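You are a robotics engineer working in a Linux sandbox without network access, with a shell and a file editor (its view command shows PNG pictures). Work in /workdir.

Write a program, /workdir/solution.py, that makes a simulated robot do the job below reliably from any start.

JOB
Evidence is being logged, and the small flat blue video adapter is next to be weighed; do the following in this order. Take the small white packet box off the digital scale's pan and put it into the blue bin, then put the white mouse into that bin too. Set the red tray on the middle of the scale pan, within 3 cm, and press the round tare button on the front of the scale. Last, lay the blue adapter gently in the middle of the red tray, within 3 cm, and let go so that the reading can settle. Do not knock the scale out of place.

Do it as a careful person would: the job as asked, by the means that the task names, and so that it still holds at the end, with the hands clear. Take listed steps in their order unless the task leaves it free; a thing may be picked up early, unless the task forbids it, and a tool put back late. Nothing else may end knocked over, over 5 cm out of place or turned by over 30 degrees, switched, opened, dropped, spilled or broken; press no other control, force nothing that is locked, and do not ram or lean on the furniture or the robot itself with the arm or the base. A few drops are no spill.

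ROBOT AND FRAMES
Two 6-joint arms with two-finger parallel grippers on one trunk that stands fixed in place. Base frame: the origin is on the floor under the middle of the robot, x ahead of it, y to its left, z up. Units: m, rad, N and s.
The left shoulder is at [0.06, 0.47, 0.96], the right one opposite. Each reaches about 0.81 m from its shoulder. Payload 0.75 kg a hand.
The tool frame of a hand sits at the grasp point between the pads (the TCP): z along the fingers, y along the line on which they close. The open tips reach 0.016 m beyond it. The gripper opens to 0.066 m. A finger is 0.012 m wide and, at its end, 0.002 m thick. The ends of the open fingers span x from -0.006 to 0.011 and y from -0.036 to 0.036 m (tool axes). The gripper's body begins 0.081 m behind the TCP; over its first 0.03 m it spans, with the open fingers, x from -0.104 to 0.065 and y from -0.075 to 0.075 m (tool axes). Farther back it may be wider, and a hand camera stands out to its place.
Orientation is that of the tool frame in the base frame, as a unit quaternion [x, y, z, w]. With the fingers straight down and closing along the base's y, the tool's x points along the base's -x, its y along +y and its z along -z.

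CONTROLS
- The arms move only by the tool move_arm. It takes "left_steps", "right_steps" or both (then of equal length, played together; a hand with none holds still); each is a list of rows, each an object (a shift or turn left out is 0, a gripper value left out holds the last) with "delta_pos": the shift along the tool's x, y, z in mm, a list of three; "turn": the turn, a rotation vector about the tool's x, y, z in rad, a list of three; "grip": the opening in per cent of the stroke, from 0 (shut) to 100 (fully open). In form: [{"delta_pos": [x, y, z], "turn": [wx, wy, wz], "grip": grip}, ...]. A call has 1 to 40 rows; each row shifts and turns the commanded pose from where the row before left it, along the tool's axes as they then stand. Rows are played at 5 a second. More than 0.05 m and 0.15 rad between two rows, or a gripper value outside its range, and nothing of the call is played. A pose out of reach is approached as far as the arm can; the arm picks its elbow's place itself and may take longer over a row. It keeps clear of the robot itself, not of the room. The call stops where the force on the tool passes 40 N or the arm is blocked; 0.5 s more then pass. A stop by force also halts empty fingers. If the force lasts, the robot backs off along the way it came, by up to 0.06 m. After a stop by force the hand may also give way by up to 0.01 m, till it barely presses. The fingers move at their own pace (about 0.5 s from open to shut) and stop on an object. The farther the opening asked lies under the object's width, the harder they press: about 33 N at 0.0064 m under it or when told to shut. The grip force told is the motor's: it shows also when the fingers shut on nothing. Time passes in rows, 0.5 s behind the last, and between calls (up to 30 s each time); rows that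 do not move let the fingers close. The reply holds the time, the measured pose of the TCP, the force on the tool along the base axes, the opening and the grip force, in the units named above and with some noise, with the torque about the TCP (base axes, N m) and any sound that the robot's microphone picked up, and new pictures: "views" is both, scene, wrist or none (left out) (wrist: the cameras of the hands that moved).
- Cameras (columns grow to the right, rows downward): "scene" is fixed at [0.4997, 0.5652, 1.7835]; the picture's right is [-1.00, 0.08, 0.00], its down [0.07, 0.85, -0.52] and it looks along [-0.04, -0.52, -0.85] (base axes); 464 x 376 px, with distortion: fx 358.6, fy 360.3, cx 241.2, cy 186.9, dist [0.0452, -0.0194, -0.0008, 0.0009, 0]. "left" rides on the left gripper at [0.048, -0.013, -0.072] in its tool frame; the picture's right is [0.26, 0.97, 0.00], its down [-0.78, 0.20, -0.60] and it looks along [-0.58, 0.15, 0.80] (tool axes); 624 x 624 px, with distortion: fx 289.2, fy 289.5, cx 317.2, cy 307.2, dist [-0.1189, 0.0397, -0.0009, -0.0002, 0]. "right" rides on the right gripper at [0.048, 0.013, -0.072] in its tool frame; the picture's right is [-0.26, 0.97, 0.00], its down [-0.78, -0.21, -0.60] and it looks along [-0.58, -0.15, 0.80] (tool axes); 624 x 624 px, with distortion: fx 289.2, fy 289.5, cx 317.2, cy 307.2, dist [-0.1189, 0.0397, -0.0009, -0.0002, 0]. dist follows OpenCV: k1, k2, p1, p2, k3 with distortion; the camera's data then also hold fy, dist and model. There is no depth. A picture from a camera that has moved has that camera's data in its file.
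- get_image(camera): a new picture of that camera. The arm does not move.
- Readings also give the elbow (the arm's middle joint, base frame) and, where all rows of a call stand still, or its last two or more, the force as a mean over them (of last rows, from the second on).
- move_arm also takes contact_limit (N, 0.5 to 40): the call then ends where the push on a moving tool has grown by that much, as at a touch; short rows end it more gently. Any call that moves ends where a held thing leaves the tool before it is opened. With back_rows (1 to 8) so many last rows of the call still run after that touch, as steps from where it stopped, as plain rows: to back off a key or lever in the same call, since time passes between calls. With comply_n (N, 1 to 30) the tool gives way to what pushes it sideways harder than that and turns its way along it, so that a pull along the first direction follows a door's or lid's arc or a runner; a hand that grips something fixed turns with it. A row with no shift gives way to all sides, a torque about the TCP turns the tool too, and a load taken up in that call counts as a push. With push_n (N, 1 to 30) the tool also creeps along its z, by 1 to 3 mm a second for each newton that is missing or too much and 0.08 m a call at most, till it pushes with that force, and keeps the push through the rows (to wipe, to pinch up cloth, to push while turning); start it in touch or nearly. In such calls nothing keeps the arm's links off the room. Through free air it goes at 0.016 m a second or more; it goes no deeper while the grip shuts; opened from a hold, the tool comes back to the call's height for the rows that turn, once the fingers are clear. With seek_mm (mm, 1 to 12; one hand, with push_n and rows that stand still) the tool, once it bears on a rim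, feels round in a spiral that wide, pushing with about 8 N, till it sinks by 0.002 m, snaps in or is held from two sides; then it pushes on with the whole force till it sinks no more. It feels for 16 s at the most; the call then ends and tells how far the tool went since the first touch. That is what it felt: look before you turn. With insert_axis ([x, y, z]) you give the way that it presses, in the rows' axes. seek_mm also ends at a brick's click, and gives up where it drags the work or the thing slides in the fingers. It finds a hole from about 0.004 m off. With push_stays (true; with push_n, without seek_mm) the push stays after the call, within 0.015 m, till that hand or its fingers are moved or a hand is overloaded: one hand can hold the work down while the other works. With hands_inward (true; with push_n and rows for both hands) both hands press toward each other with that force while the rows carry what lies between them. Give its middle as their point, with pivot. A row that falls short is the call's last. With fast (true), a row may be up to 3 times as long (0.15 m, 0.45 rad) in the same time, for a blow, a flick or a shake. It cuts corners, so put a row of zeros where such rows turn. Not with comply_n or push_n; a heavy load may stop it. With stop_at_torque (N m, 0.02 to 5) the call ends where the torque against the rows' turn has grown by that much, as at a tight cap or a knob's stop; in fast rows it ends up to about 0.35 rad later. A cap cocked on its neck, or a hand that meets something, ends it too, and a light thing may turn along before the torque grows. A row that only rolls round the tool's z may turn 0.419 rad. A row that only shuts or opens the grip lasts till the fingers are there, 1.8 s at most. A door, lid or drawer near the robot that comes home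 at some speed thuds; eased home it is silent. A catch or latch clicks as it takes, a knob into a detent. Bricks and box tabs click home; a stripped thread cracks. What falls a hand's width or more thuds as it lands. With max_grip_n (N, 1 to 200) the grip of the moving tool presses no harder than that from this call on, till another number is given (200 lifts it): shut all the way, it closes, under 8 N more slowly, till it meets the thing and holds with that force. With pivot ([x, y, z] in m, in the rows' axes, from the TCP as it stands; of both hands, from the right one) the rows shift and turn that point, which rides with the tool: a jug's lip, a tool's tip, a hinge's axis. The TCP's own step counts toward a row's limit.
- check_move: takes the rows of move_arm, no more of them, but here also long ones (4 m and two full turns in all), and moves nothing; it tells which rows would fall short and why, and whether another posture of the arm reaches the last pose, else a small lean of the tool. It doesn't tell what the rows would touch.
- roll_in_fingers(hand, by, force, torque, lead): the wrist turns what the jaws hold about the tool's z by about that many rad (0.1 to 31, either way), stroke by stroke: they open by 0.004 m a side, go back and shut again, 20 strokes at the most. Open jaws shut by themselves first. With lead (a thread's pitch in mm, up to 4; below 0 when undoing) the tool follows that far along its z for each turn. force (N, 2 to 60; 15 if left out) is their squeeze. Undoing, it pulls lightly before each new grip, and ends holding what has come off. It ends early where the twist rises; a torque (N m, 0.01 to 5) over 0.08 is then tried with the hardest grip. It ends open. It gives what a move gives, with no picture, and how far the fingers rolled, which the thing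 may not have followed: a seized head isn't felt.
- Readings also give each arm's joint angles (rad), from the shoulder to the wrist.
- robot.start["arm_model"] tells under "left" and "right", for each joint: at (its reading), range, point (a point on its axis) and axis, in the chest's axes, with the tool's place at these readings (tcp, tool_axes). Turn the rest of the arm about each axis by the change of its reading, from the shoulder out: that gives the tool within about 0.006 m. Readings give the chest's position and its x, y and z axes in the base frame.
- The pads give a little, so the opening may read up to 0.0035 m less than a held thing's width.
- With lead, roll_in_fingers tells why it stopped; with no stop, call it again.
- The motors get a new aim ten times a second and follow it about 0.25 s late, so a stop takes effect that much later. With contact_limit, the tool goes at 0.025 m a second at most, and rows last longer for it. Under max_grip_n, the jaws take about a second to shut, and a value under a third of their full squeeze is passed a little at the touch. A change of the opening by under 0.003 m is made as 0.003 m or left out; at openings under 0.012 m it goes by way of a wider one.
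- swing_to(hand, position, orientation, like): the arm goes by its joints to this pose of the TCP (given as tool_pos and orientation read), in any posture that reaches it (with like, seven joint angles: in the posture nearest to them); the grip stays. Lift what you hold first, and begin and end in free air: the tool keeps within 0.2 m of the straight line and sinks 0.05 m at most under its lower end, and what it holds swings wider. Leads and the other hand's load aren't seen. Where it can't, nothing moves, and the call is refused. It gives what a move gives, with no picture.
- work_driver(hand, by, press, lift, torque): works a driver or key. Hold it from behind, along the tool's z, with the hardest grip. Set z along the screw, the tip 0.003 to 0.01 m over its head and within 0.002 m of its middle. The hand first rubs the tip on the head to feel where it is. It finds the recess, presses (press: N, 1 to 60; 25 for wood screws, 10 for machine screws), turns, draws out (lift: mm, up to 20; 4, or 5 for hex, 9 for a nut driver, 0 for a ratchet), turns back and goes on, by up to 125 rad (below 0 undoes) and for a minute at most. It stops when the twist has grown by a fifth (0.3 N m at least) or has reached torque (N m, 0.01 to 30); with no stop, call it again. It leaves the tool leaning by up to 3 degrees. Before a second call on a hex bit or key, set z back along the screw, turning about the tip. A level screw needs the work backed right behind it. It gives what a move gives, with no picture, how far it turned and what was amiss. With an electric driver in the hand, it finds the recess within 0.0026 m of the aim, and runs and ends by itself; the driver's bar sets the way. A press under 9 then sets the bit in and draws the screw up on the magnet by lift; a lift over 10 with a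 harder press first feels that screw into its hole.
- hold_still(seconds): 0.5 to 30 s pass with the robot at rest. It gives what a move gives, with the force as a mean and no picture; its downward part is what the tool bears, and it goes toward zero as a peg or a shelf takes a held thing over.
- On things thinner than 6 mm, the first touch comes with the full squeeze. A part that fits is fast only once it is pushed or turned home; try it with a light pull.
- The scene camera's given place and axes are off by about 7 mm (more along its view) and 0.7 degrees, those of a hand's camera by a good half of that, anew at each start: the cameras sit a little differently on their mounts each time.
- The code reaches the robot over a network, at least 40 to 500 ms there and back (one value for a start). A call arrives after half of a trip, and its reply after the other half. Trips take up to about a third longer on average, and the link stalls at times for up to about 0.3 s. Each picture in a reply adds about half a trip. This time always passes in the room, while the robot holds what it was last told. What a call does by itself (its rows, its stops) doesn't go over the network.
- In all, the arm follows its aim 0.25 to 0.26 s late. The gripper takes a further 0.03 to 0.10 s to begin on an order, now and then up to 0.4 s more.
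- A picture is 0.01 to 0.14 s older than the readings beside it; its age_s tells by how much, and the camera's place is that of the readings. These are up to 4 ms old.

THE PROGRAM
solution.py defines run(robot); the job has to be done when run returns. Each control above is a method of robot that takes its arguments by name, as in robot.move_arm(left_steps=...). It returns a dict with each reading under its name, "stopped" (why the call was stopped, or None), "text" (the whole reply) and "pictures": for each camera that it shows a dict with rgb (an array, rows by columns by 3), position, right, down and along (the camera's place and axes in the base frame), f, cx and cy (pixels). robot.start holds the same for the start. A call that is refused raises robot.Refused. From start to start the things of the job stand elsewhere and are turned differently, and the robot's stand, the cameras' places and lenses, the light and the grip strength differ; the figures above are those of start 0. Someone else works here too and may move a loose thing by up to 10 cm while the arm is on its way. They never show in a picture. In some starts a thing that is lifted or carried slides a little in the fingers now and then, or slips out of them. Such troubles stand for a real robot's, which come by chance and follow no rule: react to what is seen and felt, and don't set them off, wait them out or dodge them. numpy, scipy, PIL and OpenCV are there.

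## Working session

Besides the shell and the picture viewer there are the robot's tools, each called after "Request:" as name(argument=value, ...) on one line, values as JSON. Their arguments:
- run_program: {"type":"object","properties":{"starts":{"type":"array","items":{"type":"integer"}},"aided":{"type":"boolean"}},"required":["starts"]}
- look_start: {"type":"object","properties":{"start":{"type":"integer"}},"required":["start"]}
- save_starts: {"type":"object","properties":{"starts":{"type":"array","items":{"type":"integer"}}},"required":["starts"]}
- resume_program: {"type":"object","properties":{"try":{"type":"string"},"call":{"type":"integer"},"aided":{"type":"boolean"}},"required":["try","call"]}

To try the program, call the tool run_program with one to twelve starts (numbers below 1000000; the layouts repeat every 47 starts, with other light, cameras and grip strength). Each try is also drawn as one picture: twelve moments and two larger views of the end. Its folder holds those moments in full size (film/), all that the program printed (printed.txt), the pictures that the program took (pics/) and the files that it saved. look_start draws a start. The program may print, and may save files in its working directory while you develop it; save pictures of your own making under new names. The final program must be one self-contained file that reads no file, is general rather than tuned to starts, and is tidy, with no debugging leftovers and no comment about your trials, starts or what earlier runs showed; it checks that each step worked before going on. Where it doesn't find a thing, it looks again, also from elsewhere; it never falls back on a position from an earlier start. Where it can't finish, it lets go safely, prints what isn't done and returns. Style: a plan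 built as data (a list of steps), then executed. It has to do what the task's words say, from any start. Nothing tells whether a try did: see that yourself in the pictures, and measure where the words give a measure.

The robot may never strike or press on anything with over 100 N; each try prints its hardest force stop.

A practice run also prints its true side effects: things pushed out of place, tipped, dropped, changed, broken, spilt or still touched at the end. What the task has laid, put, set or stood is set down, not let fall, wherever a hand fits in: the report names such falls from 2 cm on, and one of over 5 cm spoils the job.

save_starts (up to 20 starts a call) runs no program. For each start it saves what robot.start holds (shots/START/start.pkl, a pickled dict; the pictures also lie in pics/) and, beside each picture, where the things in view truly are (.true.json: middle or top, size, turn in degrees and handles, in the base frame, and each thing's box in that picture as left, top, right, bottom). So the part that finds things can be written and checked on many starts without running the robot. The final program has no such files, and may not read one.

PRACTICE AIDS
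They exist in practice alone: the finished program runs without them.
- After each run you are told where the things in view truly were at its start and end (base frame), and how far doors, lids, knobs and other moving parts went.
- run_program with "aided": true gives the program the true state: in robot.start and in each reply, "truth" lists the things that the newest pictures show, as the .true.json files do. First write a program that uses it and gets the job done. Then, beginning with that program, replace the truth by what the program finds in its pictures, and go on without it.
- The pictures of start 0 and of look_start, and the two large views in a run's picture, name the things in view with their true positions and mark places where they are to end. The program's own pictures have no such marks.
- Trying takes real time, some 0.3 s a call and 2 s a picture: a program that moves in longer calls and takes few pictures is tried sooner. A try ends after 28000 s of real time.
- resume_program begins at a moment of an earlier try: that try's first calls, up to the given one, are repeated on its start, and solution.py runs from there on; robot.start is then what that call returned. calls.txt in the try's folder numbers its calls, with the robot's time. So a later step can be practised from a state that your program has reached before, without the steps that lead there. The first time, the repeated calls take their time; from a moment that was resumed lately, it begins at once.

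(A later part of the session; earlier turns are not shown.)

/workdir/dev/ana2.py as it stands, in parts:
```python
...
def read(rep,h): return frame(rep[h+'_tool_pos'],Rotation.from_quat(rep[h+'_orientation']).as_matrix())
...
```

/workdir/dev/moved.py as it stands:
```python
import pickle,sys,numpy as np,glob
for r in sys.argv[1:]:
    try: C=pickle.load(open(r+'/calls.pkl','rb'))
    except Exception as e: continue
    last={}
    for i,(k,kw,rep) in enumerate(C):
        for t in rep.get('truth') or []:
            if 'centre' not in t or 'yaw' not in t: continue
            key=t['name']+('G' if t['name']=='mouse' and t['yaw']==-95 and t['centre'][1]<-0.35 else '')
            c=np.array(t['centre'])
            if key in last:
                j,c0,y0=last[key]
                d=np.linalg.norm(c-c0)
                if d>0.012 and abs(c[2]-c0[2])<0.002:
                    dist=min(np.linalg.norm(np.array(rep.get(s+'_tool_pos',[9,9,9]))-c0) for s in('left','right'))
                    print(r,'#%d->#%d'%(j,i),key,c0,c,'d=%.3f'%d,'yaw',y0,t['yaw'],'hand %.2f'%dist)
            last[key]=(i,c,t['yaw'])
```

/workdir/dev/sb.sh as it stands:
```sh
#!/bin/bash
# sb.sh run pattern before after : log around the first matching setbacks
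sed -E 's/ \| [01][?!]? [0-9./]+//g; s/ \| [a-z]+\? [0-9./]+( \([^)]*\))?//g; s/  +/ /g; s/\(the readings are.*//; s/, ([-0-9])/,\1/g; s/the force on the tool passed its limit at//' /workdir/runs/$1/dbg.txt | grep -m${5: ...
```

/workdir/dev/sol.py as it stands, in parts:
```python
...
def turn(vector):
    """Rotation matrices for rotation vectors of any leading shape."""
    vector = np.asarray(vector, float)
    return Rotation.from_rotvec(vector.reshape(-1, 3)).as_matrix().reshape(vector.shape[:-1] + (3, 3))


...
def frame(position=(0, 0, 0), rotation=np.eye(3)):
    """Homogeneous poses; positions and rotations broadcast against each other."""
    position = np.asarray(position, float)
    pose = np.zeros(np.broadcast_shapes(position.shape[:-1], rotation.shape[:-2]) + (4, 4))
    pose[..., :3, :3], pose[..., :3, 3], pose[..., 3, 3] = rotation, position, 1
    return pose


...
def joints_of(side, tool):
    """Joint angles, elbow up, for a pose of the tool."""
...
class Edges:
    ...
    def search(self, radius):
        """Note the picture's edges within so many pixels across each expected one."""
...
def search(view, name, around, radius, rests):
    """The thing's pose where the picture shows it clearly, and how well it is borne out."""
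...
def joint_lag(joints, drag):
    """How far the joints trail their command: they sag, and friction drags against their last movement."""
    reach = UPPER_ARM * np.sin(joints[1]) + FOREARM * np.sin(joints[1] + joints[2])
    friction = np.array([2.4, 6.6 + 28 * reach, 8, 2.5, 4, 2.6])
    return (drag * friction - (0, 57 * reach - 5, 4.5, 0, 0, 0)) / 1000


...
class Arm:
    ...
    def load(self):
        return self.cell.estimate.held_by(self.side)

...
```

```bash
cd /workdir; grep -E "[a-z]{3}! " runs/013*/dbg.txt | sed -E 's/ \| [a-z01]+\?? [0-9./-]+( \([^)]*\))?//g' | cut -c1-130 | grep -v "start10"; bash dev/sb.sh 013_start17 SETBACK.*tray 3 3;  bash dev/sb.sh 013_start9 SETBACK.*mouse 2 3; bash dev/sb.sh 013_start14 SETBACK.*mouse 2 3;bash dev/sb.sh 013_start15 SETBACK.*mouse 2 3; python3 dev/moved.py runs/013*
```

```text
runs/013_start16/dbg.txt:#95 look left ['adapter'] 1.6s | bin! 0.00/0.5 (2 -3 -0 y-0)
runs/013_start16/dbg.txt:#100 look left [] 1.2s | bin! 0.00/0.5 (2 -3 -0 y-0)
runs/013_start17/dbg.txt:#50 look right ['bin'] 0.8s | bin! -0.14/0.2 (4 -3 0 y-1)
runs/013_start17/dbg.txt:#64 look right ['bin'] 1.1s | bin! -0.11/0.2 (4 -3 0 y-2)
runs/013_start26/dbg.txt:#148 look left ['adapter'] 1.5s | tra! 0.03/0.3 (-1 -0 0 y-1)
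runs/013_start45/dbg.txt:#165 look left ['adapter'] 1.3s | tra! 0.21/1.0 (2 -0 0 y-0)
 #106 grip 28 -> 28.1 force 0.0
 #108 t368 r n12 to [0.412 0.09 1.083] err [ 0. -1.4 -8.5] 1.2 F[13.6,15.7,8.5] w28.1
#109 look right ['tray'] 2.6s | sca 0.97/0.3 (4 2 -0 y0)
SETBACK the tray is not where it was
 #111 t384 r n18 to [ 0.31 -0.38 1.12] err [-2.2 2.9 2.8] 0.9 F[8.5,4.7,6.0] w65.9
 #112 t388 l n12 to [0.438 0.2 1.174] err [-1.5 -0.1 -0. ] 0.3 F[-19.1,10.9,-18.2] w65.9
#113 look left ['tray'] 0.7s | sca 0.99/0.6 (4 2 -0 y0) | box 0.98/0.9 (5 -1 0 y0) | bin 0.99/0.7 (5 -2 -0 y0) | tra 1.00/1.0 (4 2 1 y0) | mou 0.94/0.5 (4 -2 1 y-0)
 #39 t147 r n23 to [ 0.414 -0.157 0.923] err [-2.7 -3. -1.9] 0.6 F[2.9,3.1,6.6] w66.0
#40 look right ['mouse'] 8.7s | mou 0.98/1.0 (1 -8 1 y-1)
SETBACK the mouse is not where it was
plan r:mouse>bin cost 2.8 tilt 9 target [ 0.602 -0.195 0.849] lean 3 2.9s
 #41 t160 r n2 to [ 0.404 -0.157 0.923] err [-1.5 -2.7 -3. ] 0.7 F[-12.4,-14.6,-3.2] w66.0
#42 look right ['mouse'] 0.7s | mou 0.98/1.0 (1 -8 1 y-1)
 #35 t122 r n15 to [ 0.329 -0.107 0.921] err [ 0.2 0.4 -0.7] 0.5 F[1.6,3.3,6.4] w66.1
#36 look right ['mouse'] 1.8s | box 1.00/0.7 (1 4 0 y0) | bin 0.99/0.9 (1 3 -0 y-0) | tra 1.00/0.2 (0 1 0 y1) | mou 0.93/1.0 (-2 3 1 y1)
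SETBACK the mouse is not where it was
plan r:mouse>bin cost 1.3 tilt 18 target [ 0.58 -0.227 0.85 ] lean 6 2.4s
 #37 t127 r n2 to [ 0.324 -0.107 0.92 ] err [ 1.9 -0.6 0.1] 0.5 F[-7.0,-16.1,-2.4] w66.1
#38 look right ['mouse'] 1.7s | box 1.00/0.7 (2 4 0 y1) | bin 0.99/0.9 (2 2 -0 y-0) | tra 1.00/0.3 (0 2 1 y1) | mou 0.93/1.0 (-3 3 1 y1)
 #39 t156 r n3 to [ 0.425 -0.152 0.894] err [-1.2 0.2 -0.6] 0.4 F[2.3,2.3,6.3] w66.0
#40 look right ['mouse'] 10.3s | sca 0.84/0.3 (-1 -3 0 y-0) | bin 0.89/0.3 (-1 -3 -0 y-0) | mou 0.87/1.0 (-2 -3 2 y-2)
SETBACK the mouse is not where it was
plan r:mouse>bin cost 3.2 tilt 9 target [ 0.575 -0.212 0.849] lean 4 2.8s
 #41 t179 r n36 to [ 0.425 -0.153 0.924] err [0.6 0.4 1. ] 0.4 F[1.8,0.0,5.8] w66.0
#42 look right ['mouse'] 2.0s | tra 1.00/0.5 (-3 -5 0 y0) | mou 0.96/1.0 (-3 -3 2 y-1)
runs/013_start10 #147->#148 reject tray [ 0.405 -0.335  0.852] [ 0.465 -0.385  0.852] d=0.078 yaw 180.0 180.0 hand 0.09
runs/013_start45 #45->#46 screen wipes box [0.507 0.17  1.05 ] [0.582 0.065 1.05 ] d=0.129 yaw 67.0 126.0 hand 0.12
runs/013_start45 #70->#71 mouse [0.389 0.013 0.857] [ 0.401 -0.055  0.857] d=0.069 yaw -10.0 -11.0 hand 0.08
runs/013_start45 #119->#120 reject tray [0.487 0.151 1.058] [0.495 0.161 1.058] d=0.013 yaw -93.0 -93.0 hand 0.05
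runs/013_start6 #53->#54 mouse [ 0.38  -0.135  0.857] [ 0.434 -0.163  0.858] d=0.061 yaw -174.0 -174.0 hand 0.07
runs/013_start6 #54->#55 mouse [ 0.434 -0.163  0.858] [ 0.455 -0.174  0.857] d=0.024 yaw -174.0 -174.0 hand 0.07
runs/013_start6 #124->#125 reject tray [0.23  0.008 0.977] [0.233 0.022 0.976] d=0.014 yaw -1.0 -3.0 hand 0.06
```

```bash
cd /workdir; python3 -c "
import cv2,numpy as np
a=[cv2.imread('runs/013_start45/v165.jpg'),cv2.imread('runs/013_start26/v148.jpg')]
cv2.imwrite('/tmp/a.jpg',np.hstack(a))"; grep -h look runs/013*/dbg.txt | grep -oE "(look [a-z]+)|tra[?!]? [0-9./-]+ \(" | paste -sd' ' | sed 's/look/\nlook/g' | grep -E "tra[?!]" | grep -vE "/0\.[012] " | sort | uniq -c | sort -k5 | head -30
```

```text
      1 look right tra! -0.14/0.8 ( 
      1 look left tra! 0.03/0.3 ( 
      1 look left tra! 0.21/1.0 ( 
      1 look right tra? 0.39/0.3 ( 
      1 look left tra? 0.43/0.4 ( 
      1 look scene tra? 0.46/0.9 ( 
      1 look right tra? 0.48/0.8 ( 
```

View /tmp/a.jpg

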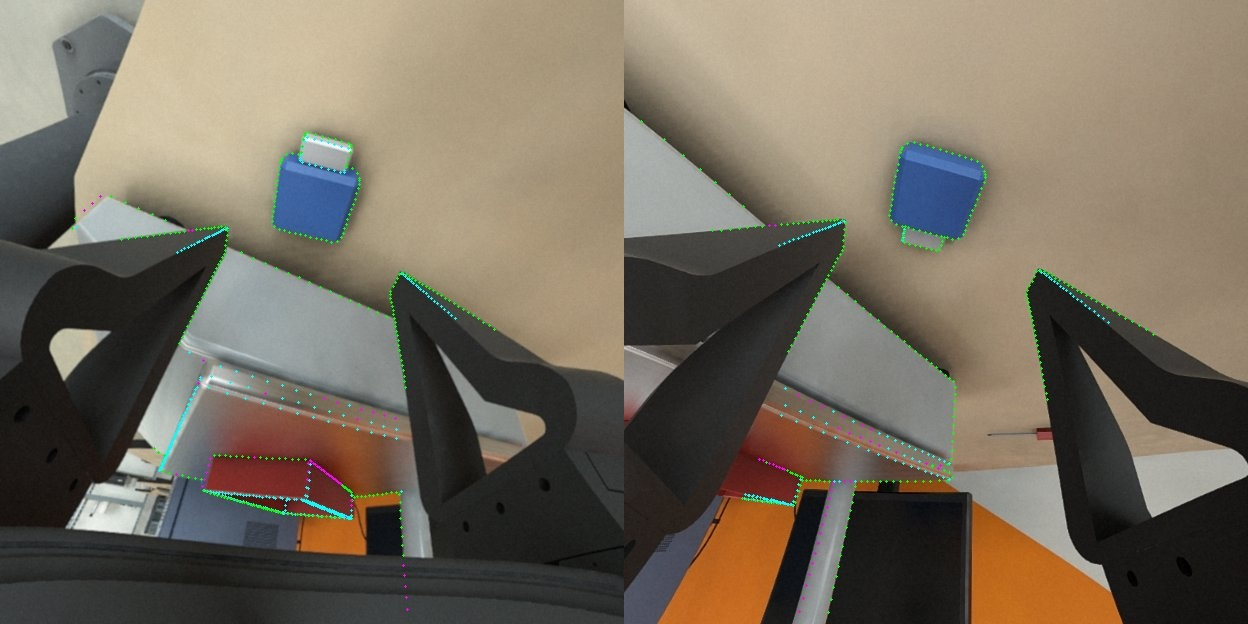

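```bash
cd /workdir/dev; cat > y11.py <<'E'
import pickle,sys,numpy as np,re
from sol import *
np.set_printoptions(precision=3,suppress=True,linewidth=200)
C=pickle.load(open('../runs/'+sys.argv[1]+'/calls.pkl','rb'));s=sys.argv[2]
def rd(rep): return frame(rep[s+'_tool_pos'],Rotation.from_quat(rep[s+'_orientation']).as_matrix())
last=None
for i in range(int(sys.argv[3]),int(sys.argv[4])+1):
    k,kw,rep=C[i]
    if k!='move_arm' or s+'_steps' not in kw: continue
    J=joints_of(s,rd(rep));row=re.search(r'row (\d+)',rep['stopped'] or rep['text'])
    print(i,len(kw[s+'_steps']),row and row[0],J[:5],rd(rep)[:3,3],rep[s+'_ft_force'],(rep['stopped'] or '')[40:200] if len(sys.argv)>5 else '')
    if last is not None and rep['stopped']:
        p=last;P=[]
        for r in kw[s+'_steps']:
            p=p@frame(np.array(r.get('delta_pos',[0,0,0]))/1000,turn(r.get('turn',[0,0,0])));P.append(p)
        n=int(row[1]);print('      ',' '.join('%.3f/%.3f'%tuple(j[1:3]) for j in joints_of(s,np.array(P))[max(0,n-5):n]))
    last=rd(rep)
E
python3 y11.py 013_start9 right 16 25 1; python3 y11.py 013_start45 left 43 56
```

```text
16 27 None [ 1.146  1.073  0.438 -1.09   1.189] [0.477 0.052 1.043] [-13.5, -31.0, -4.9] 
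17 2 None [ 1.145  1.071  0.439 -1.084  1.187] [0.476 0.052 1.043] [-5.0, -11.9, 0.4] 
18 18 row 3 [ 1.153  1.058  0.445 -1.077  1.198] [0.471 0.052 1.047] [-4.1, -6.4, -1.8]  on the tool passed its limit at 40 N (the readings are from after the stop); the commanded pose is now the measured one
       1.028/0.436 1.028/0.436 1.058/0.450
19 18 row 4 [ 1.153  1.063  0.437 -1.081  1.194] [0.472 0.054 1.048] [-2.5, -3.2, -2.3]  on the tool passed its limit at 40 N (the readings are from after the stop); the commanded pose is now the measured one
       1.029/0.430 1.029/0.430 1.039/0.440 1.039/0.440
20 19 row 4 [ 1.152  1.04   0.446 -1.081  1.195] [0.471 0.051 1.059] [-6.6, -12.4, -2.3]  on the tool passed its limit at 40 N (the readings are from after the stop); the commanded pose is now the measured one
       1.034/0.437 1.009/0.430 1.009/0.430 1.038/0.446
21 11 row 11 [ 1.182  1.003  0.453 -1.075  1.237] [0.453 0.051 1.077] [-4.4, -10.9, -4.6] e on the tool passed its limit at 40 N (the readings are from after the stop); the commanded pose is now the measured one
       1.016/0.443 1.016/0.443 0.977/0.440 0.971/0.435 0.971/0.435
22 40 row 19 [ 1.159  0.868  0.423 -1.021  1.279] [0.451 0.019 1.161] [-9.8, -21.3, -9.6] e on the tool passed its limit at 40 N (the readings are from after the stop); the commanded pose is now the measured one
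       0.885/0.427 0.885/0.427 0.852/0.427 0.825/0.417 0.825/0.417
23 40 None [ 0.665  0.42   1.203 -0.114  0.404] [ 0.54  -0.104  1.136] [16.7, 15.5, 4.6] 
24 40 None [0.083 0.871 0.381 0.945 1.406] [ 0.631 -0.262  1.152] [-19.9, -2.3, -7.7] 
25 13 None [0.073 1.04  0.41  0.98  1.314] [ 0.672 -0.265  1.05 ] [-19.1, -2.5, -2.5] 
43 21 None [-0.284  0.915  0.45  -0.857  1.808] [0.514 0.184 1.074] [1.4, 0.4, 2.8] 
45 40 row 12 [-0.286  0.925  0.356 -0.868  1.851] [0.512 0.184 1.095] [0.9, -0.7, 2.6] 
       0.942/0.351 0.942/0.351 0.880/0.347 0.880/0.347 0.909/0.390
46 40 None [-0.553  0.728  0.741 -0.403  0.88 ] [0.575 0.081 1.091] [-22.7, 15.9, -9.4] 
47 40 None [-0.702  0.932  0.42   0.125  0.932] [0.599 0.04  1.078] [29.7, -24.6, 10.3] 
48 16 row 5 [-0.704  0.917  0.444  0.13   0.916] [0.598 0.041 1.08 ] [-26.6, 22.1, -14.5] 
       0.950/0.443 0.950/0.443 0.911/0.433 0.911/0.433 0.924/0.466
49 32 row 22 [-0.697  0.93   0.425  0.128  0.915] [0.603 0.042 1.08 ] [-16.4, 14.0, -11.1] 
       0.935/0.401 0.897/0.390 0.897/0.390 0.908/0.426 0.925/0.452
50 29 row 14 [-0.702  0.935  0.348  0.134  0.976] [0.599 0.043 1.101] [-10.1, 8.1, -8.9] 
       0.931/0.347 0.907/0.339 0.907/0.339 0.918/0.376 0.935/0.401
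51 23 row 5 [-0.708  0.908  0.348  0.157  0.987] [0.595 0.046 1.119] [-9.5, 7.5, -8.1] 
       0.910/0.343 0.876/0.341 0.876/0.341 0.886/0.381 0.903/0.408
52 24 row 6 [-0.705  0.91   0.35   0.145  0.989] [0.595 0.046 1.116] [-17.6, 16.3, -14.4] 
       0.901/0.347 0.876/0.341 0.876/0.341 0.886/0.381 0.903/0.408
53 28 row 10 [-0.707  0.909  0.349  0.153  0.982] [0.596 0.046 1.118] [-18.5, 17.3, -15.1] 
       0.901/0.348 0.876/0.341 0.876/0.341 0.886/0.381 0.903/0.408
54 24 None [-0.72   0.888  0.583  0.254  0.795] [0.602 0.043 1.06 ] [15.6, -12.6, 7.0] 
55 2 None [-0.721  0.9    0.59   0.256  0.788] [0.602 0.042 1.049] [0.4, -1.4, 4.6] 
```

```bash
cd /workdir; bash dev/sb.sh 013_start6 "SETBACK the box" 7 6; python3 - <<'E'
import pickle,glob
for r in sorted(glob.glob('runs/0*')):
    try: C=pickle.load(open(r+'/calls.pkl','rb'))
    except: continue
    for i,(k,kw,rep) in enumerate(C[1:],1):
        if 'left the tool' in rep['text']:
            s='left' if 'left_steps' in kw else 'right'
            g=max(j for j in range(i) if any(x.get('grip',99)==0 for x in C[j][1].get(s+'_steps',[])))
            print(r,i,'grip at',g,C[g][2]['t'],C[g][2][s+'_tool_pos'],C[g][2][s+'_gripper_width'],C[g][2][s+'_grasp_force'],'slip',rep['t'],rep[s+'_tool_pos'],rep[s+'_gripper_width'],[l for l in rep['text'].split('\n') if 'heard' in l])
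E
```

```text
 #44 t203 r n1 to [0.49 0.035 1.055] err [ 1.8 0.4 -0.6] 0.4 F[-8.9,-7.7,-4.9] w66.0
 #45 t205 r n7 to [0.491 0.045 1.029] err [-0.8 0.5 1.8] 0.3 F[3.1,0.7,6.1] w66.0
 #46 grip 0 -> 49.3 force 12.3
 #47 t209 r n5 to [0.489 0.033 1.063] err [-0.2 0.9 -2.7] 0.3 F[0.9,2.4,-8.9] w49.3
#48 look right [] 0.5s | sca 0.97/0.2 (3 2 -0 y0) | box 1.00/0.7 (3 2 0 y0 t1/0)
plan r:box>bin r:mouse>bin cost 11.2 tilt 90 target [ 0.669 -0.094 0.844] lean 1 6.6s
 #49 STOP ['stopped in row 27 (right hand): the held thing left the tool; the commanded pose is now the measured one']
SETBACK the box slipped out of the fingers
 #50 t226 r n7 to [ 0.525 -0.124 1.056] err [-0.6 -1.8 13.5] 1.5 F[22.3,16.2,7.1] w66.0
#51 look right ['box'] 8.5s | sca 0.99/0.4 (3 2 0 y0) | bin 0.99/0.9 (5 1 -0 y-0) | box 1.00/0.8 (4 2 -0 y1 t0/180)
plan r:mouse>bin cost 18.1 tilt 2 target [ 0.679 -0.199 0.879] lean 27 7.2s
plan l:mouse>scale r:mouse>bin cost 28.5 tilt 36 target [0.517 0.045 0.947] lean 2 24.0s
 #52 t260 r n14 to [ 0.381 -0.133 0.924] err [0.6 1.8 4.7] 1.0 F[13.7,14.5,1.2] w66.0
#53 look right ['mouse'] 1.3s | sca 0.89/0.3 (3 2 -0 y0) | mou 0.92/1.0 (3 2 1 y-1)
runs/009_start2 45 grip at 44 114.3 [0.3571, -0.1463, 0.8636] 0.0602 22.4 slip 116.7 [0.3532, -0.1474, 0.8935] 0.0266 []
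runs/010_start0 67 grip at 58 202.4 [0.4059, -0.1706, 0.8603] 0.0607 22.9 slip 230.0 [0.5723, -0.1688, 0.9066] 0.0365 []
runs/010_start45 140 grip at 137 424.4 [0.4717, 0.4589, 0.8641] 0.0393 13.5 slip 431.8 [0.4709, 0.4677, 0.9008] 0.0 []
runs/013_start6 49 grip at 46 207.2 [0.4877, 0.0489, 1.0272] 0.0493 12.3 slip 223.2 [0.6156, -0.0671, 1.0693] 0.0184 []
runs/013_start6 95 grip at 94 417.2 [0.4614, -0.245, 0.8677] 0.002 33.0 slip 419.4 [0.4527, -0.2426, 0.9047] 0.0 []
runs/013_start6 108 grip at 105 463.1 [0.4572, -0.2425, 0.8694] 0.002 33.3 slip 479.2 [0.436, -0.1928, 0.9401] 0.0 []
```

```bash
cd /workdir/dev; cat > y12.py <<'E'
from ana2 import *
import re
C=pickle.load(open('../runs/013_start6/calls.pkl','rb'));s='right'
def rows(kw,n=99):
    p=np.eye(4)
    for r in kw[s+'_steps'][:n]: p=p@frame(np.array(r.get('delta_pos',[0,0,0]))/1000,turn(r.get('turn',[0,0,0])))
    return p
A=B=read(C[108][2],s)
for i in range(109,150):
    k,kw,rep=C[i]
    if k!='move_arm' or s+'_steps' not in kw: continue
    m=re.search(r'can: row (\d+)',rep['text']);n=int(m[1]) if m else 99
    A=A@rows(kw,n);B=B@rows(kw,n)
    if rep['stopped']: A=B=read(rep,s)
    elif m:
        j=joints_of(s,B);j[4]=min(j[4],2.199);B=read(rep,s)
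    j=joints_of(s,read(rep,s))
    print(i,'short' if m else '     ','A',((joints_of(s,A)-j)*1000).round(),'B',((joints_of(s,B)-j)*1000).round(),'lag',(joint_lag(j,0)*1000).round())
E
python3 y12.py
```

```text
109       A [  5.  13. -15.  -6.   9.   2.] B [  5.  13. -15.  -6.   9.   2.] lag [  0. -19.  -4.   0.   0.   0.]
111       A [  2. -18.   7.  -5.  -4.  -1.] B [  2. -18.   7.  -5.  -4.  -1.] lag [  0. -14.  -4.   0.   0.   0.]
113       A [ -1. -16.   1.   7.   5.  -9.] B [ -1. -16.   1.   7.   5.  -9.] lag [  0. -13.  -4.   0.   0.   0.]
114       A [-1.  7.  0.  3.  0. -6.] B [-1.  7.  0.  3.  0. -6.] lag [  0. -14.  -4.   0.   0.   0.]
116       A [-2.  7.  3. 13.  1. -7.] B [-2.  7.  3. 13.  1. -7.] lag [  0. -14.  -4.   0.   0.   0.]
117       A [-4. 11. -7.  6. -6. -4.] B [-4. 11. -7.  6. -6. -4.] lag [  0. -14.  -4.   0.   0.   0.]
118       A [-1. -0. -5. 12.  5. -8.] B [-1. -0. -5. 12.  5. -8.] lag [  0. -14.  -4.   0.   0.   0.]
119       A [  5. -18.  -4.  12.  15. -16.] B [  5. -18.  -4.  12.  15. -16.] lag [  0. -14.  -4.   0.   0.   0.]
121 short A [ -9. -21. -53.  23.  47.  31.] B [0. 0. 0. 0. 0. 0.] lag [  0. -26.  -4.   0.   0.   0.]
122 short A [-15. -17. -95.  35.  75.  51.] B [0. 0. 0. 0. 0. 0.] lag [  0. -26.  -4.   0.   0.   0.]
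123       A [ -11.   22. -124.   40.   65.   80.] B [  3.  42. -36.   9.  21.   5.] lag [  0. -25.  -4.   0.   0.   0.]
124       A [ -6.  22. -98.  33.  48.  70.] B [ 8. 40. -6.  4.  1. -5.] lag [  0. -26.  -4.   0.   0.   0.]
125       A [  -8.   31. -128.   36.   64.   74.] B [  6.  43. -24.   8.  14.  -3.] lag [  0. -26.  -4.   0.   0.   0.]
126       A [-10. -38. -46.  30.  28.  57.] B [ 0.  5. -1. -1.  0. -9.] lag [  0. -22.  -4.   0.   0.   0.]
127       A [  -9.    7. -163.   49.   76.   95.] B [  5.  14. -49.   6.  23.   7.] lag [  0. -26.  -4.   0.   0.   0.]
128       A [ -3. -11. -95.  29.  41.  72.] B [10.  9. -6.  2. -1. -3.] lag [  0. -25.  -4.   0.   0.   0.]
129       A [  -6.   27. -112.   31.   51.   77.] B [  8.  42. -12.   4.   6.  -2.] lag [  0. -25.  -4.   0.   0.   0.]
130       A [  -5.   30. -119.   42.   62.   72.] B [ 10.  43. -17.   1.   4.  -4.] lag [  0. -26.  -4.   0.   0.   0.]
131       A [ -6.   7. -83.  21.  71.  34.] B [  7.  39. -15.  -3.   3.  -1.] lag [  0. -25.  -4.   0.   0.   0.]
132       A [  -8.   -1. -140.   52.   61.  100.] B [ 7. -4. -8. 10.  2.  9.] lag [  0. -26.  -4.   0.   0.   0.]
133       A [ -9. -15. -96.  31.  49.  72.] B [ 5. -2.  6.  1.  0. -7.] lag [  0. -26.  -4.   0.   0.   0.]
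134       A [ -14.  112. -298.   83.  121.  156.] B [ 2. 29. -6. 10.  5.  1.] lag [  0. -26.  -4.   0.   0.   0.]
135       A [  -9.   77. -305.   68.  130.  146.] B [  7.  -1. -22.   5.  12.   2.] lag [  0. -27.  -4.   0.   0.   0.]
136       A [  -8.   28. -125.   40.   76.   68.] B [  7.  38. -16.   0.  15.  -8.] lag [  0. -26.  -4.   0.   0.   0.]
137       A [ -8.   4. -73.  22.  73.  31.] B [  4.  38. -10.  -3.   8.  -6.] lag [  0. -25.  -4.   0.   0.   0.]
138       A [  -7.   17. -176.   59.   74.  113.] B [  8.   1. -16.  11.   5.  10.] lag [  0. -26.  -4.   0.   0.   0.]
139       A [  -7.    7. -156.   40.   74.   89.] B [  8.  11. -38.   6.  21.   4.] lag [  0. -26.  -4.   0.   0.   0.]
140       A [ -13.   94. -258.   81.  104.  144.] B [   3.   89. -122.   30.   56.   37.] lag [  0. -26.  -4.   0.   0.   0.]
141 short A [ -17.   52. -187.  118.   35.  235.] B [0. 0. 0. 0. 0. 0.] lag [  0. -26.  -4.   0.   0.   0.]
142 short A [ -17.   61. -225.  107.   95.  182.] B [0. 0. 0. 0. 0. 0.] lag [  0. -26.  -4.   0.   0.   0.]
143 short A [ -15.   65. -258.   96.  148.  122.] B [0. 0. 0. 0. 0. 0.] lag [  0. -26.  -4.   0.   0.   0.]
144 short A [-26. -22. -71.  70.  48.  93.] B [0. 0. 0. 0. 0. 0.] lag [  0. -26.  -4.   0.   0.   0.]
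145       A [ -21.   97. -352.   62.  162.  157.] B [  5. -20.   4.  -6. -11.  -2.] lag [  0. -26.  -4.   0.   0.   0.]
146 short A [-33. -34. -58.  55.  37.  85.] B [0. 0. 0. 0. 0. 0.] lag [  0. -26.  -4.   0.   0.   0.]
147 short A [ -50.  -40. -122.   83.   25.  181.] B [0. 0. 0. 0. 0. 0.] lag [  0. -26.  -4.   0.   0.   0.]
148       A [ -46.  105. -417.  173.  162.  285.] B [ 0. -7. 17. -4. -7. -8.] lag [  0. -26.  -4.   0.   0.   0.]
149       A [ -10.   -4. -230.   94.  216.   40.] B [ -1.  -3.  10.  -4.  -5. -13.] lag [  0. -19.  -4.   0.   0.   0.]
```

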